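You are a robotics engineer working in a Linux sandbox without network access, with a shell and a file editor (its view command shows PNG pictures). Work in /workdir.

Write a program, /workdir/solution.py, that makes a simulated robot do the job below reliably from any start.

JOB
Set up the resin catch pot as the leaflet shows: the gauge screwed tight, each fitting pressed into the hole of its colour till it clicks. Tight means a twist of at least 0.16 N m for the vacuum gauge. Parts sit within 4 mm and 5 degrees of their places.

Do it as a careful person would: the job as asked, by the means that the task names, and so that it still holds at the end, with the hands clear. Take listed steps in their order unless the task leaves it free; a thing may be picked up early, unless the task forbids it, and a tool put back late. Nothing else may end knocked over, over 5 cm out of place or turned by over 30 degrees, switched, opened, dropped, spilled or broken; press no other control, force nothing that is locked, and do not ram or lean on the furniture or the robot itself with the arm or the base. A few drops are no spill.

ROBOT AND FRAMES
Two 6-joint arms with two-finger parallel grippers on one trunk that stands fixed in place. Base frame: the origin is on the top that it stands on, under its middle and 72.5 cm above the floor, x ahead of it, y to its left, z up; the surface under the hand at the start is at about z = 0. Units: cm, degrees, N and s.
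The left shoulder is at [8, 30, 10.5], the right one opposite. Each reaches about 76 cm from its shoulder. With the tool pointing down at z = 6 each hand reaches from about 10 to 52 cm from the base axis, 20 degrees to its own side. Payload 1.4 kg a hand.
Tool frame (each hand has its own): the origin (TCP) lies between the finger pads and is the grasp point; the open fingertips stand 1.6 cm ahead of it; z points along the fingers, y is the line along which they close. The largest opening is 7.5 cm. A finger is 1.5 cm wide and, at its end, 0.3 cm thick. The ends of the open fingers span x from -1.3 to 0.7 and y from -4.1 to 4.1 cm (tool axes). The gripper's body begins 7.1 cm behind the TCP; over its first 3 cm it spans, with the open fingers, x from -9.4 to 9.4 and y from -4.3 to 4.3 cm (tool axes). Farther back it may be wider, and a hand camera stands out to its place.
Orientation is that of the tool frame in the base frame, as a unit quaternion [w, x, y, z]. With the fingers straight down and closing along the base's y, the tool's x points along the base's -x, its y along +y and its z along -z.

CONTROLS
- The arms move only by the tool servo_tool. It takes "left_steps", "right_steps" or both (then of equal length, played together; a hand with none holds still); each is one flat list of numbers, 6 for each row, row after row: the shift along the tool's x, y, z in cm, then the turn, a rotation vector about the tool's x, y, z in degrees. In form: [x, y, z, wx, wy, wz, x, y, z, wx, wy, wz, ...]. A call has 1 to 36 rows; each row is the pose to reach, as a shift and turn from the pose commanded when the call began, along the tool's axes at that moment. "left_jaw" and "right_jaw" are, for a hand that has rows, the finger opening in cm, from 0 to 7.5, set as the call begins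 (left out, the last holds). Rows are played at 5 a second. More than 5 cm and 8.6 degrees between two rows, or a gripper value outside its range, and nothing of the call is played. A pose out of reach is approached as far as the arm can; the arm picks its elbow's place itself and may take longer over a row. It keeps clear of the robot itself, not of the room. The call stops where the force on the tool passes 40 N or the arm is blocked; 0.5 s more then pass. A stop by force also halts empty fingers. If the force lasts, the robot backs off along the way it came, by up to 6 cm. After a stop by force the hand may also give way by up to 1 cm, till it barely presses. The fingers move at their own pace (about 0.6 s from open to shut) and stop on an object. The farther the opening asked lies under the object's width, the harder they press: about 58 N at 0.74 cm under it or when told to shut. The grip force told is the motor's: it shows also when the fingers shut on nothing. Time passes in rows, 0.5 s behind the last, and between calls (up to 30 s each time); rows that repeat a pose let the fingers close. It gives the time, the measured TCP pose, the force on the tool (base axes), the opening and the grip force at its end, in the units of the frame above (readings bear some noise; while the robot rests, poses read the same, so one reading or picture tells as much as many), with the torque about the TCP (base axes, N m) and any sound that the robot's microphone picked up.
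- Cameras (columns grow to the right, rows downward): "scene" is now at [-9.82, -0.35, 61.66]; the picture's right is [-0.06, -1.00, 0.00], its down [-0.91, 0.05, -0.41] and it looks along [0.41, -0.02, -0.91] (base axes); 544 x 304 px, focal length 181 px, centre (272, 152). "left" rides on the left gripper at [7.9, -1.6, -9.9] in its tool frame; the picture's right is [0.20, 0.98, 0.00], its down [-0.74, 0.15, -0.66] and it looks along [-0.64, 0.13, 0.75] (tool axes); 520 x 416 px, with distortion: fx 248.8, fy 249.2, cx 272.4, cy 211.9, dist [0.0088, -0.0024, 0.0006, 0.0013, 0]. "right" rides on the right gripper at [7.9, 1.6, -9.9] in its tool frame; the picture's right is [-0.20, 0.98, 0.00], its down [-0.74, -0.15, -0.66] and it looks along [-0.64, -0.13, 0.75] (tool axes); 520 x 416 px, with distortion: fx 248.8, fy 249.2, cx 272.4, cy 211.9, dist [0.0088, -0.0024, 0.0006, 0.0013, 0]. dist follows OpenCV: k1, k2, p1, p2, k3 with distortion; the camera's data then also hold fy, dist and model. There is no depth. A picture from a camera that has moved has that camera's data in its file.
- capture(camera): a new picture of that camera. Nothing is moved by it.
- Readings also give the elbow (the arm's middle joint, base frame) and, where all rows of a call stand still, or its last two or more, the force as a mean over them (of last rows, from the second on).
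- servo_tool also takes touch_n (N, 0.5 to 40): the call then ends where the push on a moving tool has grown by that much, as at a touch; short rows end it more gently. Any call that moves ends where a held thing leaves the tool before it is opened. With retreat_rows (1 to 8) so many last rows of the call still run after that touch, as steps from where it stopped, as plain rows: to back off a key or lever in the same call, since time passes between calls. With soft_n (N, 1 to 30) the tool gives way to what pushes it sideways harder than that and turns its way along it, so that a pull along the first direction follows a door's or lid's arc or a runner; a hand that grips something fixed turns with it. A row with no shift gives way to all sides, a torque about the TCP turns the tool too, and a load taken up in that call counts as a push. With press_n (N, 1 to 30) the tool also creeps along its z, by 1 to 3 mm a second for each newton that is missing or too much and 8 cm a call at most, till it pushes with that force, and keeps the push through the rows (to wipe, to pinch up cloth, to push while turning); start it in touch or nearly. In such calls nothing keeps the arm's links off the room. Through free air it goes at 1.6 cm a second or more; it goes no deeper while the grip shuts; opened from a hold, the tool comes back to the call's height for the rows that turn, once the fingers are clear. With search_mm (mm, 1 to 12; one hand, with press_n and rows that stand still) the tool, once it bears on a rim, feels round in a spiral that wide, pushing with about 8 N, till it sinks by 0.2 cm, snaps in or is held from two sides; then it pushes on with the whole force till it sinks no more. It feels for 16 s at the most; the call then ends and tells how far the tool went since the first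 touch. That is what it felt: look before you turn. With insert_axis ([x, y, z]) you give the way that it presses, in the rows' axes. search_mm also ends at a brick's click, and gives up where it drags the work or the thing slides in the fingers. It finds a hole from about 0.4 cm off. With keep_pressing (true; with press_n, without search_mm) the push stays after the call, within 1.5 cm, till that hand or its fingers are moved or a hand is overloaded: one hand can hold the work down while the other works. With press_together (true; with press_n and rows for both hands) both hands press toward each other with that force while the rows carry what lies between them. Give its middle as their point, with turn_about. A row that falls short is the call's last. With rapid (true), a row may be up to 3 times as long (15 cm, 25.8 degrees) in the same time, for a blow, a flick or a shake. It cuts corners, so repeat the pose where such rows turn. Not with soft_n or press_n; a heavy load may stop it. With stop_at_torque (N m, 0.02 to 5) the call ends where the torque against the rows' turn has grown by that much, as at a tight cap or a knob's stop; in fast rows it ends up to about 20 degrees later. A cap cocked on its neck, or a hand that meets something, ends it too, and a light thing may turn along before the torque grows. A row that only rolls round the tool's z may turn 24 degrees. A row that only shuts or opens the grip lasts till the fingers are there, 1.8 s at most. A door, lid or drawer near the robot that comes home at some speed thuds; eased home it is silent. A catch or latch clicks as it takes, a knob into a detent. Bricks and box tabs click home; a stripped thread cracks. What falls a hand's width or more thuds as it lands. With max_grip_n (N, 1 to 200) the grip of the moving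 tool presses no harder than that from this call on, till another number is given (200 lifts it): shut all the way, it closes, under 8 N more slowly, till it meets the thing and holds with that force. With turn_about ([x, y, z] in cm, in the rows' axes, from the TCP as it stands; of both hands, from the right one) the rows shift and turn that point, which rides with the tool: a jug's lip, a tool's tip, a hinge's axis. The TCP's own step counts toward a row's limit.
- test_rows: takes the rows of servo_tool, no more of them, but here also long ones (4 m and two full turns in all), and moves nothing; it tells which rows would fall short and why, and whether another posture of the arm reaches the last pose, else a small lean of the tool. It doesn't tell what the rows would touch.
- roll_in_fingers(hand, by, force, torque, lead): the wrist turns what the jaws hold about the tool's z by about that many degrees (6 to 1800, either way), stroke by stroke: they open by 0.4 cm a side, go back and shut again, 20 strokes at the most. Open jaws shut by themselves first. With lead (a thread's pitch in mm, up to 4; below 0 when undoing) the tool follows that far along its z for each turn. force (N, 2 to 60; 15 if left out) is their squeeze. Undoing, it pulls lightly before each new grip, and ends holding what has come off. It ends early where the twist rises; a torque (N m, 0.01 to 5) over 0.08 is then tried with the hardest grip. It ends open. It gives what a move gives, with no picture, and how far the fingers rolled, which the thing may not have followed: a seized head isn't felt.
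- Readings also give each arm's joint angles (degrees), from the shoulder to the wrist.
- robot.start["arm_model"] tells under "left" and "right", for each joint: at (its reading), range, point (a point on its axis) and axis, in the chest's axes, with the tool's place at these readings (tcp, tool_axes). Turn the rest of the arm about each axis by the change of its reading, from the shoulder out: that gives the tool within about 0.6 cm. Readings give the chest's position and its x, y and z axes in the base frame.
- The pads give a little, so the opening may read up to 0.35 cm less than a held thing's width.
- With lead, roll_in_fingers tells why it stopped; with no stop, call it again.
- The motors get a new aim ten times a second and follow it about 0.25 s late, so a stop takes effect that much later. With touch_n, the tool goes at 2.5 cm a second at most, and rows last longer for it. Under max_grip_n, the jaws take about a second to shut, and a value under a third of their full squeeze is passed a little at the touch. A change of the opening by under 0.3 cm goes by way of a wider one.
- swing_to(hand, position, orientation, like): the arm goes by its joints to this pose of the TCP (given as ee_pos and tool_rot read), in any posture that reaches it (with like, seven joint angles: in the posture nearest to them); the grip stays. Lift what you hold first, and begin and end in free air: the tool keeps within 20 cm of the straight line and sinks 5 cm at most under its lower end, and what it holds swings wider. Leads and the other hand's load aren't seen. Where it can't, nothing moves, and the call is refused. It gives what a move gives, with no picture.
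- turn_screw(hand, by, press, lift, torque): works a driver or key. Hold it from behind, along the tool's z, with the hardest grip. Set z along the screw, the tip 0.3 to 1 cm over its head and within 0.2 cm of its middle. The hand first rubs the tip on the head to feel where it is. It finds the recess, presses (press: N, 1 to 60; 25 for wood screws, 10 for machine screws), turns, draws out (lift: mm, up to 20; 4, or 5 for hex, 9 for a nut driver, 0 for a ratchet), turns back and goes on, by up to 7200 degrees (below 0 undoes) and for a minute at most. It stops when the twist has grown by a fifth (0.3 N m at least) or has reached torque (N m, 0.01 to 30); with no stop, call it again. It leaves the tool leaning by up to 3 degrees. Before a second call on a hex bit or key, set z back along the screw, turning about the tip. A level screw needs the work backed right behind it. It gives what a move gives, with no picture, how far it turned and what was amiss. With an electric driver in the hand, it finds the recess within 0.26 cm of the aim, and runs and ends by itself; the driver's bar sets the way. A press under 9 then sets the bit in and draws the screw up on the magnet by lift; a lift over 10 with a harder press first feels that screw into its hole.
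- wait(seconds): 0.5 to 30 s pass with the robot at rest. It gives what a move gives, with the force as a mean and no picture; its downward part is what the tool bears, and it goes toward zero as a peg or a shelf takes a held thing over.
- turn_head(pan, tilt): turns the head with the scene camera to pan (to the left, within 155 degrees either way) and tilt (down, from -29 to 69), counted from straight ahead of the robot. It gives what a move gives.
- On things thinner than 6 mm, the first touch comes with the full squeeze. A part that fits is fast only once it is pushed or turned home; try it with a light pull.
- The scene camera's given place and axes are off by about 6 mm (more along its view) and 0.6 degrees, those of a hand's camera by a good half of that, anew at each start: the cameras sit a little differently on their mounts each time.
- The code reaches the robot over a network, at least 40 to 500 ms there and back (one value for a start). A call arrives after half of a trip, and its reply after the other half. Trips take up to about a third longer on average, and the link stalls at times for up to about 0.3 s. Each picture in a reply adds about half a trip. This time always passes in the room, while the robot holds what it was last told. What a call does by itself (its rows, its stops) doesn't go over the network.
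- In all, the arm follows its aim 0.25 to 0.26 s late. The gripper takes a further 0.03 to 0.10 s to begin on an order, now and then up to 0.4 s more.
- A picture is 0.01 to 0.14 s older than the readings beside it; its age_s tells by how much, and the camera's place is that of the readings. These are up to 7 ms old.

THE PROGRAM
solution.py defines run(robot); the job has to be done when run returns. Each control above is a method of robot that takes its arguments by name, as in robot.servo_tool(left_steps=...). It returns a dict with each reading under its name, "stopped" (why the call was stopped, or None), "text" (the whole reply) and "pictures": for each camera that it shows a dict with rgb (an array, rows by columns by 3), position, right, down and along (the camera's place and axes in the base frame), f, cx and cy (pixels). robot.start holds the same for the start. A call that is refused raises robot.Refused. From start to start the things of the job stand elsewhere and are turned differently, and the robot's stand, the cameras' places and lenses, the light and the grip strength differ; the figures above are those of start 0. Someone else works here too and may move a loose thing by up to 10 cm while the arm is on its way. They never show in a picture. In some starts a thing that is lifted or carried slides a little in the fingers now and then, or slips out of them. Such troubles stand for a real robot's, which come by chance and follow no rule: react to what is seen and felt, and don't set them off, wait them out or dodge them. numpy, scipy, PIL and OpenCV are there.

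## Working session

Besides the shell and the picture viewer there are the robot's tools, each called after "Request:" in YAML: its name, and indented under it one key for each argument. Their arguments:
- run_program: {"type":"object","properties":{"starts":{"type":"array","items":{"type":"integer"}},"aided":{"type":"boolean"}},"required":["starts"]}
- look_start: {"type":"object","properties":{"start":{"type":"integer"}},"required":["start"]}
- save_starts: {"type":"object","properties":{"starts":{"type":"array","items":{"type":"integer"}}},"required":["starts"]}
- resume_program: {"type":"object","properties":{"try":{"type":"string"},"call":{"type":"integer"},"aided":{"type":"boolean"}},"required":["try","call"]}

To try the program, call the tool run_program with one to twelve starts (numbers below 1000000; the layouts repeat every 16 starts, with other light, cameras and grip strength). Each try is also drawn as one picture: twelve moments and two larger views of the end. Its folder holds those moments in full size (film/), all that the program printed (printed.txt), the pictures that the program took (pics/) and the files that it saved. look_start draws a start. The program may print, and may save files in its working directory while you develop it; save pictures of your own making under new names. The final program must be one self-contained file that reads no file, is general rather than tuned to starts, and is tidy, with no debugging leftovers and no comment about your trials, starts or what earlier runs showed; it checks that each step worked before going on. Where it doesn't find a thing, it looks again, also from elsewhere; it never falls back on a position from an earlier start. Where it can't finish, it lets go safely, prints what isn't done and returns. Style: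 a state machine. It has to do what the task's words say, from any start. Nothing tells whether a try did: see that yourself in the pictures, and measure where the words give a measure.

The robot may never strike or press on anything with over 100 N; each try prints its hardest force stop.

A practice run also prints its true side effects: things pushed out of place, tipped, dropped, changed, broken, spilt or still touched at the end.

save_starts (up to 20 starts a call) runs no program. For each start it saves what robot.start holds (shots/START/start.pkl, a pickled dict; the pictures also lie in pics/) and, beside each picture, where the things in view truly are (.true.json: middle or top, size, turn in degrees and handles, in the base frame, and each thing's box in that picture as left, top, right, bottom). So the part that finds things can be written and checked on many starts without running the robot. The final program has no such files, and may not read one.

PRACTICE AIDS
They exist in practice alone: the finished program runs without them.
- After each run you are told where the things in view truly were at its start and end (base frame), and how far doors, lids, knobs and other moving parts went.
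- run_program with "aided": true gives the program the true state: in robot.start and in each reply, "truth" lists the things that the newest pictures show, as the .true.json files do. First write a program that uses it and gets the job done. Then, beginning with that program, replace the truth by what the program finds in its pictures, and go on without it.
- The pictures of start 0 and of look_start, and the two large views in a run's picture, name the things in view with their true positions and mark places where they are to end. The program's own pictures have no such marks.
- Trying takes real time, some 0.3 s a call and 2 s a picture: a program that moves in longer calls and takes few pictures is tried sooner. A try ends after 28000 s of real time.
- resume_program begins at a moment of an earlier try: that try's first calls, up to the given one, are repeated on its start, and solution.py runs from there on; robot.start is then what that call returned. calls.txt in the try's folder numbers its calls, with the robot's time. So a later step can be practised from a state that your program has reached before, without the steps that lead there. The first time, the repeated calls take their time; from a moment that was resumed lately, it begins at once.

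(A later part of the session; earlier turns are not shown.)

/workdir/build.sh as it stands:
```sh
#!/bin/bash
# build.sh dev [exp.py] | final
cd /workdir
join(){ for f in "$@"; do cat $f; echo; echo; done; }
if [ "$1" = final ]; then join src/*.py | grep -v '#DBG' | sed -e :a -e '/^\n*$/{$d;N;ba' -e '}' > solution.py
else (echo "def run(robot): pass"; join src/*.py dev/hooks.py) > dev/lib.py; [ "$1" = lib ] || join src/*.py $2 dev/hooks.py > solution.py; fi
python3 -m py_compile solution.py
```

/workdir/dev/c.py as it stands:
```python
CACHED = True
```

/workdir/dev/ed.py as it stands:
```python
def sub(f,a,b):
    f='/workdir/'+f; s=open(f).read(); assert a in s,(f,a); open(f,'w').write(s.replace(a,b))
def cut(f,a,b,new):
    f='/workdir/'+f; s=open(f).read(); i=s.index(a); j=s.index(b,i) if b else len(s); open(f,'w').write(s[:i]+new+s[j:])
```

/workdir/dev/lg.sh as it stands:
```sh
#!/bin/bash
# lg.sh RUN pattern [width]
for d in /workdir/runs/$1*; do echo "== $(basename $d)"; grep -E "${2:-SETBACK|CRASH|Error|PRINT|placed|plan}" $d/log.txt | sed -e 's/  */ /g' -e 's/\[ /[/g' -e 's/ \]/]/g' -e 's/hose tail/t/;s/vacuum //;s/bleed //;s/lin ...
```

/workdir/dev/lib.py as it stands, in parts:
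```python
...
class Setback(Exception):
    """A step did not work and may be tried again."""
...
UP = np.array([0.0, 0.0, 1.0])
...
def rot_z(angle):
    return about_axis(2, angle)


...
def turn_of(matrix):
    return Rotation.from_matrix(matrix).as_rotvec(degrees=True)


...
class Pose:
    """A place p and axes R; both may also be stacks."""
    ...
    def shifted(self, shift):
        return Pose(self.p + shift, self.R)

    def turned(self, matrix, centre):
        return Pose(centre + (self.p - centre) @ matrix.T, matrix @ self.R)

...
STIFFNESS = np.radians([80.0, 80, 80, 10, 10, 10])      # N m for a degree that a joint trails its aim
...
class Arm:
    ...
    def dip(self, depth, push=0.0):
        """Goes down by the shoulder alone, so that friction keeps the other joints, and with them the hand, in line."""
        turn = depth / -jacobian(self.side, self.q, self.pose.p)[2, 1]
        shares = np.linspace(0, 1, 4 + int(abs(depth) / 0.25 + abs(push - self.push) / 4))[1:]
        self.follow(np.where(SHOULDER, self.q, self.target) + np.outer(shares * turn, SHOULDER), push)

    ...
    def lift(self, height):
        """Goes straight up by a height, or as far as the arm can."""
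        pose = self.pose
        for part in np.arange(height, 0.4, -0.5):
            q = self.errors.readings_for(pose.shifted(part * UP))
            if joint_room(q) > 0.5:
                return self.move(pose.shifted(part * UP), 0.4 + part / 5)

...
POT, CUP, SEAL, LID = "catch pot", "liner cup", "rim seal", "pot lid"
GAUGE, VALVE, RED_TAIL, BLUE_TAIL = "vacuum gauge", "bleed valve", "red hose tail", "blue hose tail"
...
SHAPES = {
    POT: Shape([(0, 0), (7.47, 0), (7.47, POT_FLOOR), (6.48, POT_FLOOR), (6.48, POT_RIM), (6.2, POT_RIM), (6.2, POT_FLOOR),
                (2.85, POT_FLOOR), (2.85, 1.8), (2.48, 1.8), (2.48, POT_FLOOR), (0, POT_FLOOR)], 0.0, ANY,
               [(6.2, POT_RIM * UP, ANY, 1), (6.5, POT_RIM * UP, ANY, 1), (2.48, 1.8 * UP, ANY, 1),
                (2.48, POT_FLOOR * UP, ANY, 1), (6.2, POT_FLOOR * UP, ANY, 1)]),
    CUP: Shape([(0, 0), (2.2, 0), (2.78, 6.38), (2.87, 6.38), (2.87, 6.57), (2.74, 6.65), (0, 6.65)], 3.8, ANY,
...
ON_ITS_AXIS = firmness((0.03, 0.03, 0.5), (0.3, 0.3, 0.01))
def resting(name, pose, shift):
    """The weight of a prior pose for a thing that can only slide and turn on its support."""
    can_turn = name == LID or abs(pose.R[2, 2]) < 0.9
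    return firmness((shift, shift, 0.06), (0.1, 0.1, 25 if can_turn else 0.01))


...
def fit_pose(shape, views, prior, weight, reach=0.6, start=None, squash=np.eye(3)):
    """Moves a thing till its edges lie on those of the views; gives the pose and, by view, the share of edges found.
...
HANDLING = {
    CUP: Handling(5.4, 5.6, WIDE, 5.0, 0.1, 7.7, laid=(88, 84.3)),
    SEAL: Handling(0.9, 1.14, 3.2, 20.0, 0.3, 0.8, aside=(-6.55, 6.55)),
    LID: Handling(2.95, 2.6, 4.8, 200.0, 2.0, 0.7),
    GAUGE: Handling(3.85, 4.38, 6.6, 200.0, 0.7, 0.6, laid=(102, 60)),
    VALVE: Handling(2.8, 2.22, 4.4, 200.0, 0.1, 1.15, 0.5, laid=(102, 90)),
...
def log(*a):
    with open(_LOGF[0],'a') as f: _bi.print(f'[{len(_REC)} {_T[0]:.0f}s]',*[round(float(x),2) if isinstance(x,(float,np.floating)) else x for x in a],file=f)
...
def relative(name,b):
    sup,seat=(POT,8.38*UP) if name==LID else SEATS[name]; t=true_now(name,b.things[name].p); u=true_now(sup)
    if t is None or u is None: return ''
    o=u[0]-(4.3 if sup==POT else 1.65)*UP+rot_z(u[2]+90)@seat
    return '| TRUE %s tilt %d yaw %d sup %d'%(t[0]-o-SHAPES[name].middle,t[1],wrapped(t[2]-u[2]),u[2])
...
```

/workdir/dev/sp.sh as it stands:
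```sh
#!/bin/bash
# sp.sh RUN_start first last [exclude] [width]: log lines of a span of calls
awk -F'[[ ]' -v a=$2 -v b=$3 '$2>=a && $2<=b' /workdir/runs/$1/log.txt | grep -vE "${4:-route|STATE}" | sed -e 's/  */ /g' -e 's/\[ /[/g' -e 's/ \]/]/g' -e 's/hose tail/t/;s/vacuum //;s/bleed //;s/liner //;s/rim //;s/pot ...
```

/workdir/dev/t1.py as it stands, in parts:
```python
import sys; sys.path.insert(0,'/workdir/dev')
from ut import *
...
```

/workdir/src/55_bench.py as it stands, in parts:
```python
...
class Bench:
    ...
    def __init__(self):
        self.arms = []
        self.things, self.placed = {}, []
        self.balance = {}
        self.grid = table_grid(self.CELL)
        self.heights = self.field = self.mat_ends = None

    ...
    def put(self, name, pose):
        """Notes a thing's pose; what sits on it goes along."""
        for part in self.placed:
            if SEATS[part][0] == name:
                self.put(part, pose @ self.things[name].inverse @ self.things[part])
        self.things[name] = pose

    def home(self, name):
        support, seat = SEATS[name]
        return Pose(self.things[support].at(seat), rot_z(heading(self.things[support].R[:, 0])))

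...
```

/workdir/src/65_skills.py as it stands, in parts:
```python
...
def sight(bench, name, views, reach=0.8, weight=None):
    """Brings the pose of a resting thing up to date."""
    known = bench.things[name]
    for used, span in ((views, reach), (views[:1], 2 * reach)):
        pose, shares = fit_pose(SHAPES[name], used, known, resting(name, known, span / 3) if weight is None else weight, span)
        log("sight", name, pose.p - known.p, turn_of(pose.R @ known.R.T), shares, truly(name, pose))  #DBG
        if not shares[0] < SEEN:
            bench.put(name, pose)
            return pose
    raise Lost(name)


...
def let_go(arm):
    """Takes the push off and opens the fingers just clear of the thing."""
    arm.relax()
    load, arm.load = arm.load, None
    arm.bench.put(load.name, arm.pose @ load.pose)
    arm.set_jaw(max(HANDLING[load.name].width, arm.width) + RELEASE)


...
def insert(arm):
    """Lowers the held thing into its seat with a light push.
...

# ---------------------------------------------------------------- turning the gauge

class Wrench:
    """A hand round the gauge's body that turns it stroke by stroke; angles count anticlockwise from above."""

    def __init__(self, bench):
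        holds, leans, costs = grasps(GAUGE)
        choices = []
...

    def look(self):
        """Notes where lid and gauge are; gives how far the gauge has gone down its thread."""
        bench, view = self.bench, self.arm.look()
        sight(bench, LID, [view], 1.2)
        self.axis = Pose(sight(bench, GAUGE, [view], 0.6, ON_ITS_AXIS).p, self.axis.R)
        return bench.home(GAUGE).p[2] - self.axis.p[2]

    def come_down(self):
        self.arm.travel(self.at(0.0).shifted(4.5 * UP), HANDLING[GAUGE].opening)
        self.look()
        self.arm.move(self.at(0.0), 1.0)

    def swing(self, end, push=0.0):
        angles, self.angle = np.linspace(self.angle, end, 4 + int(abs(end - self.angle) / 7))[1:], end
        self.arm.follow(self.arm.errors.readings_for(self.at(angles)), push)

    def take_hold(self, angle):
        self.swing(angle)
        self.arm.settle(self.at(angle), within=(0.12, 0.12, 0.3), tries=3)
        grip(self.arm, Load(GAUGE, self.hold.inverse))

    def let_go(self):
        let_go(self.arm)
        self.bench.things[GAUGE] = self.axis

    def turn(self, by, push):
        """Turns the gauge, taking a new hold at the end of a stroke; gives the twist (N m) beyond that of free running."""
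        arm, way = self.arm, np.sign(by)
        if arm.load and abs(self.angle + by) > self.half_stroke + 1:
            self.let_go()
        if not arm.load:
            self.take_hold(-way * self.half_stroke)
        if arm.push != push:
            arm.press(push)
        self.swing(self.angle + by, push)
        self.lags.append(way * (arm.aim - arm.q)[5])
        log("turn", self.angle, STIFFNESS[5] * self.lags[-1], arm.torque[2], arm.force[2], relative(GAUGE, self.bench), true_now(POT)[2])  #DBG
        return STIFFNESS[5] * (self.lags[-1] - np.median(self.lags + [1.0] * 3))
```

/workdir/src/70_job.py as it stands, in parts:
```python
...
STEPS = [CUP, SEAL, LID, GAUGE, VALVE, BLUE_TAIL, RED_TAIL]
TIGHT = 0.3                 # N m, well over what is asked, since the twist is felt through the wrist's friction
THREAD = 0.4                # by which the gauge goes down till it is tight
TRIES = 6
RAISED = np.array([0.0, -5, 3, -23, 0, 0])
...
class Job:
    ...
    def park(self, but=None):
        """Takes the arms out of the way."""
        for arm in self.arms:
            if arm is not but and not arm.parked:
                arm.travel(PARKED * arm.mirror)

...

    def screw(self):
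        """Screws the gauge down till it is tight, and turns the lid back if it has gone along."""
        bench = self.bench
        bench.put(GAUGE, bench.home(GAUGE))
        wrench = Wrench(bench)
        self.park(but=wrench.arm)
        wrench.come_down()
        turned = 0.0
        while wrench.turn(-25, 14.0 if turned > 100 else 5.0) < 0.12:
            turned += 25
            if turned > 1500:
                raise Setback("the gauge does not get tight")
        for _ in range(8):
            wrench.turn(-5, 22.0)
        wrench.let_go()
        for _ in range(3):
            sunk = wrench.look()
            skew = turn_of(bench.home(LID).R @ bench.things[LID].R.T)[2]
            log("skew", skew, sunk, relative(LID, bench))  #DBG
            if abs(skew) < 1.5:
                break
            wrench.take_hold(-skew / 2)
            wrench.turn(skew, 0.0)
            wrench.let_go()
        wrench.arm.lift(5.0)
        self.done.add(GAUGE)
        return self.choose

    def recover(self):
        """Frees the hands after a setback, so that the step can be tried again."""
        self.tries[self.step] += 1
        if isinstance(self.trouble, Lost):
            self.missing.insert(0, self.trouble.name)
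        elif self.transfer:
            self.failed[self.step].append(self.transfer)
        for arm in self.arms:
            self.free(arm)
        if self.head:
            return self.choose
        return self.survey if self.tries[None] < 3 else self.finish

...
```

Request:
run_program:
  starts: [1,7]
  aided: true

```text
start 1: the program ran to its end; ended at 743 s after 404 calls; force stops 0; side effects: none; picture: runs/018_start1/film.png
truly, at the start (base frame, cm): catch pot middle [39.8, 15.9, 4.3], turned -175.0 degrees; liner cup middle [15.7, 12.5, 3.3], turned -42.0 degrees; rim seal middle [16.1, -7.1, 0.7], turned 133.0 degrees; pot lid middle [45.4, -1.5, 1.7], turned -90.0 degrees; vacuum gauge middle [51.2, -30.9, 2.4], turned -155.0 degrees; hose tail middle [50.4, -14.6, 2.3], turned 155.0 degrees; hose tail middle [55.7, -22.4, 2.3], turned -44.0 degrees; bleed valve middle [17.5, -24.5, 1.8], turned -166.0 degrees; fittings block middle [36.8, -22.5, 0.9], turned -90.0 degrees; balsa core block middle [36.8, -49.5, 1.0], turned -93.0 degrees; foam core block middle [25.8, -49.5, 1.0], turned -85.0 degrees; leaflet middle [64.5, 8.0, 13.3], turned -90.0 degrees; balsa core block middle [36.8, -59.0, 1.0], turned -87.0 degrees; light cover middle [41.8, 61.0, 1.0], turned -90.0 degrees; plywood hard point middle [14.8, -49.5, 1.0], turned -94.0 degrees; foam core block middle [25.8, -59.0, 1.0], turned -95.0 degrees
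truly, at the end (base frame, cm): catch pot middle [39.7, 15.9, 4.3], turned -177.0 degrees; liner cup middle [39.6, 15.9, 4.2], turned -53.0 degrees; rim seal middle [39.7, 16.0, 8.3], turned 97.0 degrees; pot lid middle [39.5, 16.0, 10.0], turned -86.0 degrees; vacuum gauge middle [39.5, 16.0, 13.0], turned 13.0 degrees; hose tail middle [50.4, -14.6, 2.3], turned 155.0 degrees; hose tail middle [55.7, -22.4, 2.3], turned -44.0 degrees; bleed valve middle [17.5, -24.5, 1.8], turned -166.0 degrees; foam core block middle [25.8, -49.5, 1.0], turned -85.0 degrees; cover nut middle [27.8, 55.0, 1.2], turned -90.0 degrees; foam core block middle [25.8, -59.0, 1.0], turned -95.0 degrees; balsa core block middle [36.8, -49.5, 1.0], turned -93.0 degrees; plywood hard point middle [14.8, -59.0, 1.0], turned -86.0 degrees; balsa core block middle [36.8, -59.0, 1.0], turned -87.0 degrees; light cover middle [41.8, 61.0, 1.0], turned -90.0 degrees; fittings block middle [36.8, -22.5, 0.9], turned -90.0 degrees

start 7: the program ran to its end; ended at 632 s after 372 calls; force stops 0; side effects: none; picture: runs/018_start7/film.png
truly, at the start (base frame, cm): catch pot middle [37.5, 15.8, 4.3], turned -110.0 degrees; liner cup middle [33.1, 34.0, 3.3], turned 36.0 degrees; rim seal middle [20.5, -3.7, 0.7], turned -82.0 degrees; pot lid middle [41.3, -3.0, 1.7], turned -90.0 degrees; vacuum gauge middle [25.9, -28.1, 2.4], turned 79.0 degrees; hose tail middle [18.4, 9.4, 2.3], turned -50.0 degrees; hose tail middle [46.7, -16.6, 2.3], turned -52.0 degrees; bleed valve middle [7.9, -12.2, 1.8], turned -91.0 degrees; fittings block middle [31.8, -17.5, 0.9], turned -90.0 degrees; balsa core block middle [31.8, -44.5, 1.0], turned -93.0 degrees; leaflet middle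 [59.5, 13.0, 13.3], turned -90.0 degrees; balsa core block middle [31.8, -54.0, 1.0], turned -87.0 degrees; foam core block middle [20.8, -54.0, 1.0], turned -95.0 degrees; plywood hard point middle [9.8, -44.5, 1.0], turned -94.0 degrees; cover nut middle [22.8, 60.0, 1.2], turned -90.0 degrees; light cover middle [36.8, 66.0, 1.0], turned -90.0 degrees
truly, at the end (base frame, cm): catch pot middle [37.5, 15.8, 4.3], turned -111.0 degrees; liner cup middle [37.4, 15.8, 4.2], turned 3.0 degrees; rim seal middle [37.5, 15.8, 8.3], turned -126.0 degrees; pot lid middle [37.3, 15.8, 10.0], turned 43.0 degrees; vacuum gauge middle [37.3, 15.8, 13.0], turned -147.0 degrees; hose tail middle [18.4, 9.4, 2.3], turned -50.0 degrees; hose tail middle [46.7, -16.6, 2.3], turned -52.0 degrees; bleed valve middle [7.9, -12.2, 1.8], turned -91.0 degrees; foam core block middle [20.8, -44.5, 1.0], turned -85.0 degrees; balsa core block middle [31.8, -54.0, 1.0], turned -87.0 degrees; balsa core block middle [31.8, -44.5, 1.0], turned -93.0 degrees; light cover middle [36.8, 66.0, 1.0], turned -90.0 degrees; fittings block middle [31.8, -17.5, 0.9], turned -90.0 degrees; leaflet middle [51.7, -79.0, 13.3], turned -90.0 degrees
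```

```bash
cd /workdir && dev/lg.sh 018 'SETBACK|CRASH|PRINT|sight rim|down|placed|wrench|skew|heard' 170; for s in 1 7; do grep ' turn ' runs/018_start$s/log.txt | tail -14 | sed -e 's/  */ /g' | cut -c1-120; done
```

```text
== 018_start1
[10 20s] SETBACK the cup is not where it was
[39 80s] down cup [-0.28 0.1 0.08] [-3.2 0.9 3.] | TRUE [-0.1 0. 0.12] tilt 2 yaw 125 sup -176
[43 86s] placed cup [-0.05 -0.02 -0.03] 0.12 | TRUE [-0.2 0.01 0.02] tilt 0 yaw 124 sup -176
[46 91s] sight seal [0.04 0.04 -0.] [-0.13 -0.06 -0.] [0.89] | true-mine [-0.06 -0.04 0.03] tilt 0/0
[49 94s] sight seal [-0.11 -0.06 -0.04] [-0.22 -0.02 -0.] [0.89 0.9] | true-mine [0.05 0.02 0.06] tilt 0/0
[62 116s] down seal [-0.03 -0.03 0.13] [-0.4 -0.8 3.4] | TRUE [0. 0. 0.2] tilt 2 yaw -4 sup -176
[66 122s] sight seal [-0.04 -0.04 -0.03] [0.09 -0.13 -0.] [0.86] | true-mine [0.07 0.1 -0.02] tilt 0/0
[66 122s] placed seal [-0.04 -0.04 -0.03] 0.16 | TRUE [0. 0. -0.] tilt 0 yaw -4 sup -176
[79 142s] sight seal [0.09 0.13 -0.01] [-0.05 -0.04 -0.] [0.77] | true-mine [-0.02 -0.02 -0.01] tilt 0/0
[81 147s] sight seal [-0. -0.03 -0.] [-0. -0. -0.] [nan 0.25] | true-mine [-0.02 0.01 -0.01] tilt 0/0
[90 161s] sight seal [0. -0.01 -0.] [-0. -0. -0.] [nan 0.23] | true-mine [-0.02 0.02 0.2] tilt 2/0
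[90 161s] down lid [-0.07 0.09 0.06] [-0.8 0.7 6.2] | TRUE [0. 0. 0.09] tilt 2 yaw 0 sup -176
[94 166s] placed lid [-0.09 0.04 -0.14] 0.17 | TRUE [-0.1 0. -0.01] tilt 0 yaw 0 sup -176
[137 240s] down gauge [-0. 0. 0.09] [-1.8 0.2 1.5] | TRUE [0.1 -0. 0.1] tilt 1 yaw 99 sup -176
[141 245s] placed gauge [0. -0.01 0.05] 0.15 | TRUE [0. 0. 0.] tilt 0 yaw 99 sup -176
[142 245s] wrench left 60.0 15.0
[255 484s] SETBACK the lid is not where it was
[265 501s] wrench left 60.0 15.0
[285 536s] SETBACK the lid is not where it was
[295 552s] wrench left 60.0 15.0
[314 586s] SETBACK the lid is not where it was
[324 602s] wrench left 60.0 15.0
[343 636s] SETBACK the lid is not where it was
[353 652s] wrench left 60.0 15.0
[372 685s] SETBACK the lid is not where it was
[382 701s] wrench left 60.0 15.0
[401 735s] SETBACK the lid is not where it was
[404 743s] PRINT Not done: the gauge.
[404 743s] PRINT Not done: the valve.
[404 743s] PRINT Not done: the blue t.
[404 743s] PRINT Not done: the red t.
== 018_start7
[27 43s] down cup [-0.29 0.06 0.1] [-1.7 1.5 1.8] | TRUE [-0.1 0. 0.12] tilt 1 yaw 115 sup -110
[31 48s] placed cup [-0.05 -0.03 -0.05] 0.24 | TRUE [-0.2 0. 0.02] tilt 0 yaw 115 sup -110
[34 53s] sight seal [-0.03 -0.1 -0.03] [-0.06 -0.03 0.] [0.85] | true-mine [-0.06 0.11 0.09] tilt 0/0
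[37 56s] sight seal [0.07 -0.03 0.01] [-0.13 -0.11 -0.] [0.86 0.85] | true-mine [-0.13 0.14 0.08] tilt 0/0
[50 77s] down seal [-0. -0.12 0.64] [-3.9 2.7 2.8] | TRUE [-0.1 -0.1 0.7] tilt 2 yaw 67 sup -110
[58 89s] down seal [-0.02 0.03 0.11] [-2.3 1.2 2.9] | TRUE [-0.1 0. 0.2] tilt 2 yaw 67 sup -110
[62 94s] sight seal [-0.02 -0.03 -0.13] [0.04 -0.07 -0.] [0.8] | true-mine [-0.18 0.06 0.14] tilt 0/0
[62 94s] placed seal [-0.02 -0.03 -0.13] 0.08 | TRUE [-0.1 0. -0.] tilt 0 yaw 67 sup -110
[73 107s] sight seal [0.05 0.05 0.01] [0.01 -0.06 0.] [0.74] | true-mine [-0.23 0.01 0.13] tilt 0/0
[75 111s] sight seal [-0.03 -0.03 0.] [0.01 -0. 0.] [nan 0.38] | true-mine [-0.2 0.04 0.13] tilt 0/0
[80 119s] sight seal [-0.01 -0.01 0.] [0. -0. 0.] [nan 0.42] | true-mine [-0.19 0.05 0.13] tilt 0/0
[80 119s] down lid [0. 0.05 0.18] [-2.8 0.3 1.] | TRUE [0.1 0.1 0.09] tilt 1 yaw 0 sup -110
[84 123s] placed lid [0. 0.04 0.02] 0.09 | TRUE [0.1 0.1 -0.01] tilt 0 yaw 0 sup -110
[94 139s] SETBACK the gauge is not where it was
[147 224s] down gauge [0.14 -0.01 -0.02] [-3.7 0.9 1.3] | TRUE [-0. -0.1 0.1] tilt 1 yaw 170 sup -110
[151 229s] placed gauge [0.01 0. 0.1] 0.39 | TRUE [0. 0. 0.] tilt 0 yaw 170 sup -110
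[152 229s] wrench left 75.0 15.0
[251 436s] SETBACK the lid is not where it was
[261 450s] wrench left 75.0 20.0
[281 484s] SETBACK the lid is not where it was
[291 499s] wrench left 75.0 15.0
[310 530s] SETBACK the lid is not where it was
[320 545s] wrench left 75.0 15.0
[340 579s] SETBACK the lid is not where it was
[350 594s] wrench left 75.0 15.0
[369 625s] SETBACK the lid is not where it was
[372 632s] PRINT Not done: the gauge.
[372 632s] PRINT Not done: the valve.
[372 632s] PRINT Not done: the blue t.
[372 632s] PRINT Not done: the red t.
[365 676s] turn 15.0 1.12 1.0 17.8 | TRUE [ 0. 0. -0.4] tilt 0 yaw 98 sup -22 -177.49
[366 677s] turn 10.0 1.17 1.05 19.8 | TRUE [ 0. 0. -0.4] tilt 0 yaw 99 sup -27 -177.49
[367 679s] turn 5.0 1.2 1.1 18.3 | TRUE [ 0. 0. -0.4] tilt 0 yaw 98 sup -31 -177.49
[368 680s] turn 0.0 1.36 1.23 19.2 | TRUE [ 0. 0. -0.4] tilt 0 yaw 98 sup -35 -177.49
[369 682s] turn -5.0 1.22 1.1 16.4 | TRUE [ 0. 0. -0.4] tilt 0 yaw 99 sup -41 -177.49
[389 717s] turn 35.0 0.74 0.62 6.2 | TRUE [ 0. 0. -0.4] tilt 0 yaw 98 sup -62 -177.49
[391 721s] turn 30.0 1.11 1.03 20.5 | TRUE [ 0. 0. -0.4] tilt 0 yaw 99 sup -63 -177.49
[392 723s] turn 25.0 0.92 0.78 21.6 | TRUE [ 0. 0. -0.4] tilt 0 yaw 99 sup -63 -178.49
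[393 724s] turn 20.0 1.22 1.03 20.0 | TRUE [ 0. 0. -0.4] tilt 0 yaw 98 sup -63 -178.49
[394 726s] turn 15.0 1.21 1.1 20.7 | TRUE [ 0. 0. -0.4] tilt 0 yaw 99 sup -68 -178.49
[395 727s] turn 10.0 1.14 1.05 18.3 | TRUE [ 0. 0. -0.4] tilt 0 yaw 99 sup -73 -178.49
[396 729s] turn 5.0 1.29 1.14 17.7 | TRUE [ 0. 0. -0.4] tilt 0 yaw 98 sup -76 -178.49
[397 730s] turn 0.0 1.32 1.18 17.1 | TRUE [ 0. 0. -0.4] tilt 0 yaw 99 sup -81 -178.49
[398 732s] turn -5.0 1.17 1.06 16.1 | TRUE [ 0. 0. -0.4] tilt 0 yaw 99 sup -87 -178.49
[333 570s] turn 30.0 0.96 0.83 20.4 | TRUE [ 0. 0. -0.4] tilt 0 yaw 170 sup 97 -111.11
[334 572s] turn 25.0 1.19 1.03 18.1 | TRUE [ 0. 0. -0.4] tilt 0 yaw 169 sup 97 -111.11
[335 573s] turn 20.0 1.22 1.08 18.8 | TRUE [ 0. 0. -0.4] tilt 0 yaw 170 sup 93 -111.11
[336 574s] turn 15.0 1.19 1.03 19.1 | TRUE [ 0. 0. -0.4] tilt 0 yaw 170 sup 88 -111.11
[337 576s] turn 10.0 1.16 1.02 18.8 | TRUE [ 0. 0. -0.4] tilt 0 yaw 170 sup 83 -111.11
[357 609s] turn 50.0 0.78 0.72 8.7 | TRUE [-0.1 0. -0.3] tilt 1 yaw 170 sup 62 -111.11
[359 612s] turn 45.0 1.36 1.27 22.0 | TRUE [ 0. 0. -0.4] tilt 0 yaw 170 sup 61 -111.11
[360 614s] turn 40.0 1.14 1.06 20.5 | TRUE [ 0. 0. -0.4] tilt 0 yaw 170 sup 61 -111.11
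[361 615s] turn 35.0 0.89 0.79 20.6 | TRUE [ 0. 0. -0.4] tilt 0 yaw 170 sup 61 -111.11
[362 616s] turn 30.0 1.16 1.11 20.0 | TRUE [ 0. 0. -0.4] tilt 0 yaw 170 sup 60 -111.11
[363 618s] turn 25.0 1.2 1.03 20.1 | TRUE [ 0. 0. -0.4] tilt 0 yaw 170 sup 56 -111.11
[364 619s] turn 20.0 1.19 1.15 20.0 | TRUE [ 0. 0. -0.4] tilt 0 yaw 170 sup 51 -111.11
[365 621s] turn 15.0 1.14 1.03 18.8 | TRUE [ 0. 0. -0.4] tilt 0 yaw 170 sup 46 -111.11
[366 622s] turn 10.0 1.19 1.07 19.0 | TRUE [ 0. 0. -0.4] tilt 0 yaw 170 sup 42 -111.11
```

```bash
cd /workdir && dev/sp.sh 018_start1 232 256 'route|STATE|settle' 130; dev/sp.sh 018_start7 228 252 'route|STATE|settle' 130; for s in 1 7; do grep ' turn ' runs/018_start$s/log.txt | head -43 | awk '{printf "%s:%s ", $4,$5}'; echo; done
```

```text
232 turn 35.0 .19 .08 12.4 | TRUE [. . -.3] tilt 0 yaw -107 sup -176 -176.49
233 turn 10.0 .2 .12 14.4 | TRUE [. . -.3] tilt 0 yaw -132 sup -176 -176.49
234 turn -15.0 .22 .08 11.0 | TRUE [. . -.4] tilt 0 yaw -157 sup -176 -176.49
235 turn -40.0 .24 .08 9.4 | TRUE [. . -.4] tilt 0 yaw 178 sup -176 -176.49
239 grip 4.25 53.0
241 turn 35.0 .22 .08 14.8 | TRUE [. . -.4] tilt 0 yaw 153 sup -176 -176.49
242 turn 10.0 .2 .08 14.7 | TRUE [. . -.4] tilt 0 yaw 128 sup -176 -176.49
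243 turn -15.0 .5 .31 11.4 | TRUE [. . -.4] tilt 0 yaw 105 sup -176 -176.49
245 turn -20.0 .5 .35 18.3 | TRUE [. . -.4] tilt 0 yaw 100 sup -176 -176.49
246 turn -25.0 1.08 .95 16.9 | TRUE [. . -.4] tilt 0 yaw 98 sup -176 -176.49
247 turn -30.0 1.25 1.09 18.2 | TRUE [. . -.4] tilt 0 yaw 99 sup -180 -176.49
248 turn -35.0 1.26 1.15 17.2 | TRUE [. . -.4] tilt 0 yaw 98 sup 175 -176.49
249 turn -40.0 1.24 1.16 17.5 | TRUE [. . -.4] tilt 0 yaw 99 sup 170 -176.49
250 turn -45.0 1.3 1.23 18.4 | TRUE [. . -.4] tilt 0 yaw 98 sup 166 -176.49
251 turn -50.0 1.45 1.35 17.9 | TRUE [. . -.4] tilt 0 yaw 99 sup 162 -176.49
252 turn -55.0 1.38 1.29 17.4 | TRUE [. . -.4] tilt 0 yaw 99 sup 157 -176.49
255 sight lid [-.21 .11 .03] [.06 -.06 -.49] [.4] | true-mine [.09 .09 .01] tilt 0/0
255 sight lid [-.21 .11 .03] [.07 -.06 -.78] [.4] | true-mine [.09 .09 .01] tilt 0/0
255 SETBACK the lid is not where it was
228 turn 50.0 .21 .1 13.7 | TRUE [. . -.3] tilt 0 yaw -30 sup -112 -110.11
229 turn 25.0 .24 .09 13.2 | TRUE [-. -.1 -.3] tilt 0 yaw -55 sup -112 -110.11
230 turn .0 .24 .17 12.5 | TRUE [. . -.3] tilt 0 yaw -80 sup -112 -110.11
231 turn -25.0 .24 .09 10.6 | TRUE [. . -.4] tilt 0 yaw -105 sup -112 -110.11
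232 turn -50.0 .17 .06 9.7 | TRUE [. . -.4] tilt 0 yaw -130 sup -112 -110.11
233 turn -75.0 .2 .07 9.1 | TRUE [. . -.4] tilt 0 yaw -155 sup -112 -110.11
237 grip 4.25 60.5
239 turn 50.0 .45 .3 12.5 | TRUE [. . -.4] tilt 0 yaw -178 sup -112 -110.11
241 turn 45.0 .47 .37 21.9 | TRUE [. . -.4] tilt 0 yaw 177 sup -112 -110.11
242 turn 40.0 .49 .37 20.3 | TRUE [. . -.4] tilt 0 yaw 172 sup -112 -110.11
243 turn 35.0 1.02 .89 22.1 | TRUE [. . -.4] tilt 0 yaw 170 sup -112 -110.11
244 turn 30.0 1.22 1.13 20.6 | TRUE [. . -.4] tilt 0 yaw 170 sup -115 -110.11
245 turn 25.0 1.16 1.08 20.7 | TRUE [. . -.4] tilt 0 yaw 170 sup -120 -110.11
246 turn 20.0 1.11 1.04 19.9 | TRUE [. . -.4] tilt 0 yaw 169 sup -125 -110.11
247 turn 15.0 1.11 1.05 18.2 | TRUE [. . -.4] tilt 0 yaw 170 sup -130 -110.11
248 turn 10.0 1.12 1.0 18.2 | TRUE [. . -.4] tilt 0 yaw 170 sup -135 -110.11
251 sight lid [.02 -.04 .04] [.01 .06 .6] [.42] | true-mine [.02 .23 -.03] tilt 0/0
251 sight lid [.02 -.04 .] [.01 .01 .05] [.41] | true-mine [.02 .23 .01] tilt 0/0
251 SETBACK the lid is not where it was
35.0:0.19 10.0:0.16 -15.0:0.21 -40.0:0.21 35.0:0.25 10.0:0.25 -15.0:0.24 -40.0:0.2 35.0:0.22 10.0:0.18 -15.0:0.17 -40.0:0.26 35.0:0.21 10.0:0.24 -15.0:0.27 -40.0:0.21 35.0:0.21 10.0:0.22 -15.0:0.18 -40.0:0.19 35.0:0.19 10.0:0.27 -15.0:0.22 -40.0:0.26 35.0:0.19 10.0:0.2 -15.0:0.2 -40.0:0.2 35.0:0.21 10.0:0.18 -15.0:0.2 -40.0:0.2 35.0:0.19 10.0:0.22 -15.0:0.18 -40.0:0.22 35.0:0.19 10.0:0.2 -15.0:0.22 -40.0:0.24 35.0:0.22 10.0:0.2 -15.0:0.5 
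50.0:0.26 25.0:0.26 0.0:0.2 -25.0:0.24 -50.0:0.29 -75.0:0.23 50.0:0.26 25.0:0.24 0.0:0.24 -25.0:0.21 -50.0:0.26 -75.0:0.23 50.0:0.28 25.0:0.25 0.0:0.26 -25.0:0.19 -50.0:0.22 -75.0:0.15 50.0:0.29 25.0:0.27 0.0:0.24 -25.0:0.24 -50.0:0.22 -75.0:0.27 50.0:0.33 25.0:0.25 0.0:0.26 -25.0:0.28 -50.0:0.28 -75.0:0.27 50.0:0.27 25.0:0.16 0.0:0.22 -25.0:0.31 -50.0:0.19 -75.0:0.23 50.0:0.21 25.0:0.24 0.0:0.24 -25.0:0.24 -50.0:0.17 -75.0:0.2 50.0:0.45 
```

```bash
cd /workdir && cat > /tmp/e.py <<'E'
import sys; sys.path.insert(0,'/workdir/dev')
from ed import *
sub('src/70_job.py','''TIGHT = 0.3                 # N m, well over what is asked, since the twist is felt through the wrist's friction
THREAD = 0.4                # by which the gauge goes down till it is tight
''','')
cut('src/70_job.py','    def screw(self):','    def recover(self):','''    def screw(self):
        """Screws the gauge down till it is tight, and turns the lid back if it has gone along."""
        bench = self.bench
        wrench = Wrench(bench)
        self.park(but=wrench.arm)
        wrench.come_down()
        for more in (True, True, False):
            wrench.tighten()
            sunk, skew = wrench.look()
            log("skew", skew, sunk, bench.screwed, relative(LID, bench))  #DBG
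            if bench.screwed < THREAD_TURN / 2 and sunk < THREAD_DEPTH / 2:
                wrench.undo()
                raise Setback("the gauge jams before it is down")
            if abs(skew) < 2.5 or not more:
                break
            wrench.turn_lid(skew)
        wrench.arm.lift(5.0)
        self.done.add(GAUGE)
        return self.choose

''')
sub('src/65_skills.py','''# ---------------------------------------------------------------- turning the gauge

''','''# ---------------------------------------------------------------- turning the gauge

TIGHT = 0.4                 # N m, well over what is asked, since the twist is felt through the wrist's friction
THREAD_TURN, THREAD_DEPTH = 1080.0, 0.4


''')
cut('src/65_skills.py','    def look(self):\n        """Notes where lid','    def come_down','''    def look(self):
        """Notes where lid and gauge are; gives how far the gauge is down its thread and the turn that the lid lacks."""
        bench, view = self.bench, self.arm.look()
        lid = sight(bench, LID, [view], 1.2)
        bench.put(GAUGE, bench.home(GAUGE).shifted(-THREAD_DEPTH * np.clip(bench.screwed / THREAD_TURN, 0, 1) * UP))
        self.axis = Pose(sight(bench, GAUGE, [view], 0.6, ON_ITS_AXIS).p, self.axis.R)
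        return bench.home(GAUGE).p[2] - self.axis.p[2], turn_of(bench.home(LID).R @ lid.R.T)[2]

''')
sub('src/65_skills.py','''        return STIFFNESS[5] * (self.lags[-1] - np.median(self.lags + [1.0] * 3))
''','''        return STIFFNESS[5] * (self.lags[-1] - np.median(self.lags + [1.0] * 3))

    def tighten(self):
        """Turns the gauge home, in ever shorter steps and bearing down ever harder, so that the lid stays put."""
        bench, twist = self.bench, 0.0
        while twist < TIGHT:
            if bench.screwed > 1.4 * THREAD_TURN:
                self.let_go()
                bench.placed.remove(GAUGE)
                bench.screwed = 0.0
                raise Setback("the gauge's thread does not take")
            step, push = (3, 22.0) if twist > 0.15 else (8, 18.0) if bench.screwed > 0.92 * THREAD_TURN else (25, 12.0)
            twist = self.turn(-step, push)
            bench.screwed += step
        self.let_go()

    def undo(self):
        while self.bench.screwed > -50:
            self.turn(25, 12.0)
            self.bench.screwed -= 25
        self.bench.screwed = 0.0
        self.let_go()

    def turn_lid(self, by):
        """Turns the lid by the tight gauge, with its weight taken off the seal."""
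        by = np.clip(by, -2 * self.half_stroke, 2 * self.half_stroke)
        self.take_hold(-by / 2)
        self.arm.dip(-0.16, -HANDLING[LID].weight)
        self.swing(by / 2, self.arm.push)
        self.let_go()
        self.bench.put(LID, self.bench.things[LID].turned(rot_z(by), self.axis.p))
''')
sub('src/55_bench.py','''        self.balance = {}
''','''        self.screwed = 0.0      # by how much the gauge has been turned in
        self.balance = {}
''')
cut('src/65_skills.py','    for used, span in ((views','        log("sight"','''    attempts = [(views, reach, 0)] + [(views[:1], 2 * reach, yaw) for yaw in ((0, -20, 20, -40) if name == LID else (0,))]
    for used, span, yaw in attempts:
        prior = known.turned(rot_z(yaw), known.p)
        pose, shares = fit_pose(SHAPES[name], used, prior, resting(name, prior, span / 3) if weight is None else weight, span)
''')
E
python3 /tmp/e.py && ./build.sh dev dev/c.py
```

```text
(no output)
```

Request:
run_program:
  starts: [1,7,2,10,12,13]
  aided: true

```text
start 1: the program ran to its end; ended at 1113 s after 635 calls; force stops 0; side effects: none; picture: runs/019_start1/film.png
truly, at the start (base frame, cm): catch pot middle [39.8, 15.9, 4.3], turned -175.0 degrees; liner cup middle [15.7, 12.5, 3.3], turned -42.0 degrees; rim seal middle [16.1, -7.1, 0.7], turned 133.0 degrees; pot lid middle [45.4, -1.5, 1.7], turned -90.0 degrees; vacuum gauge middle [51.2, -30.9, 2.4], turned -155.0 degrees; hose tail middle [50.4, -14.6, 2.3], turned 155.0 degrees; hose tail middle [55.7, -22.4, 2.3], turned -44.0 degrees; bleed valve middle [17.5, -24.5, 1.8], turned -166.0 degrees; fittings block middle [36.8, -22.5, 0.9], turned -90.0 degrees; balsa core block middle [36.8, -49.5, 1.0], turned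 -93.0 degrees; foam core block middle [25.8, -49.5, 1.0], turned -85.0 degrees; leaflet middle [64.5, 8.0, 13.3], turned -90.0 degrees; balsa core block middle [36.8, -59.0, 1.0], turned -87.0 degrees; light cover middle [41.8, 61.0, 1.0], turned -90.0 degrees; plywood hard point middle [14.8, -49.5, 1.0], turned -94.0 degrees; foam core block middle [25.8, -59.0, 1.0], turned -95.0 degrees
truly, at the end (base frame, cm): catch pot middle [39.8, 15.9, 4.3], turned -175.0 degrees; liner cup middle [39.7, 15.9, 4.2], turned -49.0 degrees; rim seal middle [39.9, 15.9, 8.3], turned -176.0 degrees; pot lid middle [40.0, 15.9, 10.0], turned -173.0 degrees; vacuum gauge middle [40.0, 15.9, 13.0], turned -104.0 degrees; hose tail middle [35.2, 16.1, 11.2], turned -9.0 degrees; bleed valve middle [40.6, 11.1, 10.7], turned -56.0 degrees; foam core block middle [25.8, -49.5, 1.0], turned -85.0 degrees; cover nut middle [27.8, 55.0, 1.2], turned -90.0 degrees; foam core block middle [25.8, -59.0, 1.0], turned -95.0 degrees; plywood hard point middle [14.8, -59.0, 1.0], turned -86.0 degrees; balsa core block middle [36.8, -49.5, 1.0], turned -93.0 degrees; balsa core block middle [36.8, -59.0, 1.0], turned -87.0 degrees; light cover middle [41.8, 61.0, 1.0], turned -90.0 degrees; fittings block middle [36.8, -22.5, 0.9], turned -90.0 degrees

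start 7: the program ran to its end; ended at 863 s after 516 calls; force stops 0; side effects: none; picture: runs/019_start7/film.png
truly, at the start (base frame, cm): catch pot middle [37.5, 15.8, 4.3], turned -110.0 degrees; liner cup middle [33.1, 34.0, 3.3], turned 36.0 degrees; rim seal middle [20.5, -3.7, 0.7], turned -82.0 degrees; pot lid middle [41.3, -3.0, 1.7], turned -90.0 degrees; vacuum gauge middle [25.9, -28.1, 2.4], turned 79.0 degrees; hose tail middle [18.4, 9.4, 2.3], turned -50.0 degrees; hose tail middle [46.7, -16.6, 2.3], turned -52.0 degrees; bleed valve middle [7.9, -12.2, 1.8], turned -91.0 degrees; fittings block middle [31.8, -17.5, 0.9], turned -90.0 degrees; balsa core block middle [31.8, -44.5, 1.0], turned -93.0 degrees; leaflet middle [59.5, 13.0, 13.3], turned -90.0 degrees; balsa core block middle [31.8, -54.0, 1.0], turned -87.0 degrees; foam core block middle [20.8, -54.0, 1.0], turned -95.0 degrees; plywood hard point middle [9.8, -44.5, 1.0], turned -94.0 degrees; cover nut middle [22.8, 60.0, 1.2], turned -90.0 degrees; light cover middle [36.8, 66.0, 1.0], turned -90.0 degrees
truly, at the end (base frame, cm): catch pot middle [37.5, 15.8, 4.3], turned -110.0 degrees; liner cup middle [37.4, 15.9, 4.2], turned 1.0 degrees; rim seal middle [37.6, 15.8, 8.3], turned -45.0 degrees; pot lid middle [40.7, 17.0, 10.7], turned -54.0 degrees; vacuum gauge middle [40.7, 17.0, 13.7], turned -171.0 degrees; hose tail middle [37.2, 20.3, 11.9], turned 33.0 degrees; hose tail middle [42.8, 12.7, 11.9], turned 41.0 degrees; bleed valve middle [44.6, 19.8, 11.4], turned 112.0 degrees; foam core block middle [20.8, -44.5, 1.0], turned -85.0 degrees; balsa core block middle [31.8, -54.0, 1.0], turned -87.0 degrees; balsa core block middle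 [31.8, -44.5, 1.0], turned -93.0 degrees; light cover middle [36.8, 66.0, 1.0], turned -90.0 degrees; fittings block middle [31.8, -17.5, 0.9], turned -90.0 degrees; leaflet middle [51.7, -79.0, 13.3], turned -90.0 degrees

start 2: the program ran to its end; ended at 1441 s after 807 calls; force stops 0; side effects: none; picture: runs/019_start2/film.png
truly, at the start (base frame, cm): catch pot middle [18.5, 12.8, 4.3], turned -28.0 degrees; liner cup middle [35.6, 20.0, 3.3], turned 106.0 degrees; rim seal middle [17.5, -10.5, 0.7], turned 155.0 degrees; pot lid middle [46.3, -18.0, 1.7], turned -90.0 degrees; vacuum gauge middle [24.0, -26.2, 2.4], turned 74.0 degrees; hose tail middle [30.6, -41.5, 1.0], turned 178.0 degrees; hose tail middle [51.6, -34.0, 2.3], turned -172.0 degrees; bleed valve middle [46.1, -3.8, 1.8], turned -178.0 degrees; fittings block middle [35.9, -33.8, 0.9], turned -91.0 degrees; cover nut middle [27.8, 45.0, 1.2], turned -90.0 degrees; light cover middle [41.8, 51.0, 1.0], turned -90.0 degrees; cover nut middle [27.8, 57.0, 1.2], turned -90.0 degrees; balsa core block middle [36.8, -59.5, 1.0], turned -93.0 degrees; foam core block middle [25.8, -59.5, 1.0], turned -85.0 degrees; leaflet middle [64.5, -2.0, 13.3], turned -90.0 degrees; plywood hard point middle [14.8, -59.5, 1.0], turned -94.0 degrees
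truly, at the end (base frame, cm): catch pot middle [18.5, 12.7, 4.3], turned -28.0 degrees; liner cup middle [18.5, 12.9, 4.2], turned 95.0 degrees; rim seal middle [18.6, 12.7, 8.3], turned 110.0 degrees; pot lid middle [18.7, 12.8, 10.0], turned -30.0 degrees; vacuum gauge middle [18.7, 12.8, 13.0], turned 132.0 degrees; hose tail middle [14.2, 14.4, 11.3], turned 89.0 degrees; hose tail middle [22.4, 9.6, 11.2], turned -58.0 degrees; bleed valve middle [21.2, 16.9, 10.8], turned 106.0 degrees; cover nut middle [27.8, 45.0, 1.2], turned -90.0 degrees; cover nut middle [29.8, 51.0, 1.2], turned -90.0 degrees; foam core block middle [25.8, -59.5, 1.0], turned -85.0 degrees; plywood hard point middle [14.8, -59.5, 1.0], turned -94.0 degrees; balsa core block middle [36.8, -59.5, 1.0], turned -93.0 degrees; fittings block middle [35.9, -33.8, 0.9], turned -91.0 degrees; light cover middle [41.8, 51.0, 1.0], turned -90.0 degrees; foam core block middle [25.8, -69.0, 1.0], turned -95.0 degrees

start 10: the program ran to its end; ended at 781 s after 445 calls; force stops 0; side effects: none; picture: runs/019_start10/film.png
truly, at the start (base frame, cm): catch pot middle [30.7, 13.2, 4.3], turned -125.0 degrees; liner cup middle [47.0, 19.5, 3.3], turned -14.0 degrees; rim seal middle [28.0, -6.8, 0.7], turned -90.0 degrees; pot lid middle [46.3, -8.0, 1.7], turned -90.0 degrees; vacuum gauge middle [61.3, -22.6, 2.4], turned 84.0 degrees; hose tail middle [13.9, -7.6, 2.3], turned -142.0 degrees; bleed valve middle [25.2, -20.2, 1.8], turned 23.0 degrees; fittings block middle [41.7, -27.4, 0.9], turned -68.0 degrees; balsa core block middle [36.8, -49.5, 1.0], turned -93.0 degrees; foam core block middle [25.8, -49.5, 1.0], turned -85.0 degrees; cover nut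 middle [27.8, 55.0, 1.2], turned -90.0 degrees; leaflet middle [64.5, 8.0, 13.3], turned -90.0 degrees; balsa core block middle [36.8, -59.0, 1.0], turned -87.0 degrees; light cover middle [41.8, 61.0, 1.0], turned -90.0 degrees; plywood hard point middle [14.8, -49.5, 1.0], turned -94.0 degrees; cover nut middle [29.8, 61.0, 1.2], turned -90.0 degrees
truly, at the end (base frame, cm): catch pot middle [30.7, 13.2, 4.3], turned -125.0 degrees; liner cup middle [30.5, 13.2, 4.2], turned -34.0 degrees; rim seal middle [30.7, 13.1, 8.3], turned -64.0 degrees; pot lid middle [30.6, 13.2, 10.0], turned -127.0 degrees; vacuum gauge middle [30.6, 13.2, 13.0], turned -36.0 degrees; hose tail middle [32.8, 17.5, 11.2], turned -76.0 degrees; hose tail middle [27.1, 9.9, 11.2], turned -130.0 degrees; bleed valve middle [34.5, 10.3, 10.7], turned 64.0 degrees; cover nut middle [27.8, 55.0, 1.2], turned -90.0 degrees; foam core block middle [25.8, -49.5, 1.0], turned -85.0 degrees; foam core block middle [25.8, -59.0, 1.0], turned -95.0 degrees; plywood hard point middle [14.8, -59.0, 1.0], turned -86.0 degrees; balsa core block middle [36.8, -49.5, 1.0], turned -93.0 degrees; balsa core block middle [36.8, -59.0, 1.0], turned -87.0 degrees; light cover middle [41.8, 61.0, 1.0], turned -90.0 degrees; fittings block middle [41.7, -27.4, 0.9], turned -68.0 degrees

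start 12: the program ran to its end; ended at 771 s after 455 calls; force stops 0; side effects: none; picture: runs/019_start12/film.png
truly, at the start (base frame, cm): catch pot middle [38.1, 24.3, 4.3], turned 93.0 degrees; liner cup middle [21.0, 18.0, 3.3], turned -70.0 degrees; rim seal middle [22.6, -2.8, 0.7], turned -98.0 degrees; pot lid middle [46.3, -8.0, 1.7], turned -90.0 degrees; vacuum gauge middle [29.2, -31.6, 2.4], turned 152.0 degrees; hose tail middle [54.4, -29.3, 2.3], turned -91.0 degrees; hose tail middle [39.0, 7.4, 2.3], turned 2.0 degrees; bleed valve middle [35.2, -13.5, 1.8], turned 81.0 degrees; fittings block middle [36.8, -22.5, 0.9], turned -90.0 degrees; balsa core block middle [36.8, -49.5, 1.0], turned -93.0 degrees; foam core block middle [25.8, -49.5, 1.0], turned -85.0 degrees; balsa core block middle [36.8, -59.0, 1.0], turned -87.0 degrees; leaflet middle [64.5, 8.0, 13.3], turned -90.0 degrees; light cover middle [41.8, 61.0, 1.0], turned -90.0 degrees; plywood hard point middle [14.8, -49.5, 1.0], turned -94.0 degrees; foam core block middle [25.8, -59.0, 1.0], turned -95.0 degrees
truly, at the end (base frame, cm): catch pot middle [38.1, 24.3, 4.3], turned 93.0 degrees; liner cup middle [38.0, 24.3, 4.2], turned -85.0 degrees; rim seal middle [38.2, 24.2, 8.3], turned -50.0 degrees; pot lid middle [38.2, 24.1, 10.0], turned 92.0 degrees; vacuum gauge middle [38.2, 24.1, 13.0], turned -58.0 degrees; hose tail middle [39.2, 19.4, 11.2], turned -16.0 degrees; hose tail middle [38.8, 28.9, 11.2], turned 18.0 degrees; bleed valve middle [33.4, 23.9, 10.7], turned 107.0 degrees; foam core block middle [25.8, -49.5, 1.0], turned -85.0 degrees; cover nut middle [27.8, 55.0, 1.2], turned -90.0 degrees; foam core block middle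 [25.8, -59.0, 1.0], turned -95.0 degrees; cover nut middle [29.8, 61.0, 1.2], turned -90.0 degrees; balsa core block middle [36.8, -49.5, 1.0], turned -93.0 degrees; plywood hard point middle [14.8, -59.0, 1.0], turned -86.0 degrees; balsa core block middle [36.8, -59.0, 1.0], turned -87.0 degrees; light cover middle [41.8, 61.0, 1.0], turned -90.0 degrees

start 13: the program ran to its end; ended at 956 s after 461 calls; force stops 0; side effects: none; picture: runs/019_start13/film.png
truly, at the start (base frame, cm): catch pot middle [36.8, 22.6, 4.3], turned 18.0 degrees; liner cup middle [18.2, 14.1, 3.3], turned -119.0 degrees; rim seal middle [18.6, -8.5, 0.7], turned -104.0 degrees; pot lid middle [38.6, -1.4, 1.7], turned -87.0 degrees; vacuum gauge middle [56.1, -13.5, 1.6], turned 26.0 degrees; hose tail middle [43.2, -31.2, 2.3], turned 140.0 degrees; hose tail middle [32.0, -22.1, 2.3], turned -159.0 degrees; bleed valve middle [37.6, -26.2, 1.8], turned -136.0 degrees; fittings block middle [42.7, -14.7, 0.9], turned -88.0 degrees; balsa core block middle [31.8, -44.5, 1.0], turned -93.0 degrees; leaflet middle [58.7, 12.9, 13.3], turned -91.0 degrees; foam core block middle [20.8, -54.0, 1.0], turned -95.0 degrees; plywood hard point middle [9.8, -44.5, 1.0], turned -94.0 degrees; cover nut middle [22.8, 60.0, 1.2], turned -90.0 degrees; light cover middle [36.8, 66.0, 1.0], turned -90.0 degrees; plywood hard point middle [9.8, -54.0, 1.0], turned -86.0 degrees
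truly, at the end (base frame, cm): catch pot middle [36.8, 22.6, 4.3], turned 18.0 degrees; liner cup middle [36.7, 22.6, 4.2], turned -116.0 degrees; rim seal middle [36.9, 22.6, 8.3], turned -44.0 degrees; pot lid middle [37.0, 22.8, 10.0], turned 16.0 degrees; vacuum gauge middle [37.0, 22.8, 13.0], turned -63.0 degrees; hose tail middle [32.6, 20.7, 11.2], turned -72.0 degrees; hose tail middle [41.7, 23.2, 11.2], turned -177.0 degrees; bleed valve middle [28.9, 1.1, 1.8], turned -136.0 degrees; foam core block middle [20.8, -44.5, 1.0], turned -85.0 degrees; balsa core block middle [31.8, -54.0, 1.0], turned -87.0 degrees; balsa core block middle [31.8, -44.5, 1.0], turned -93.0 degrees; light cover middle [36.8, 66.0, 1.0], turned -90.0 degrees; leaflet middle [51.7, -79.0, 13.3], turned -90.0 degrees
```

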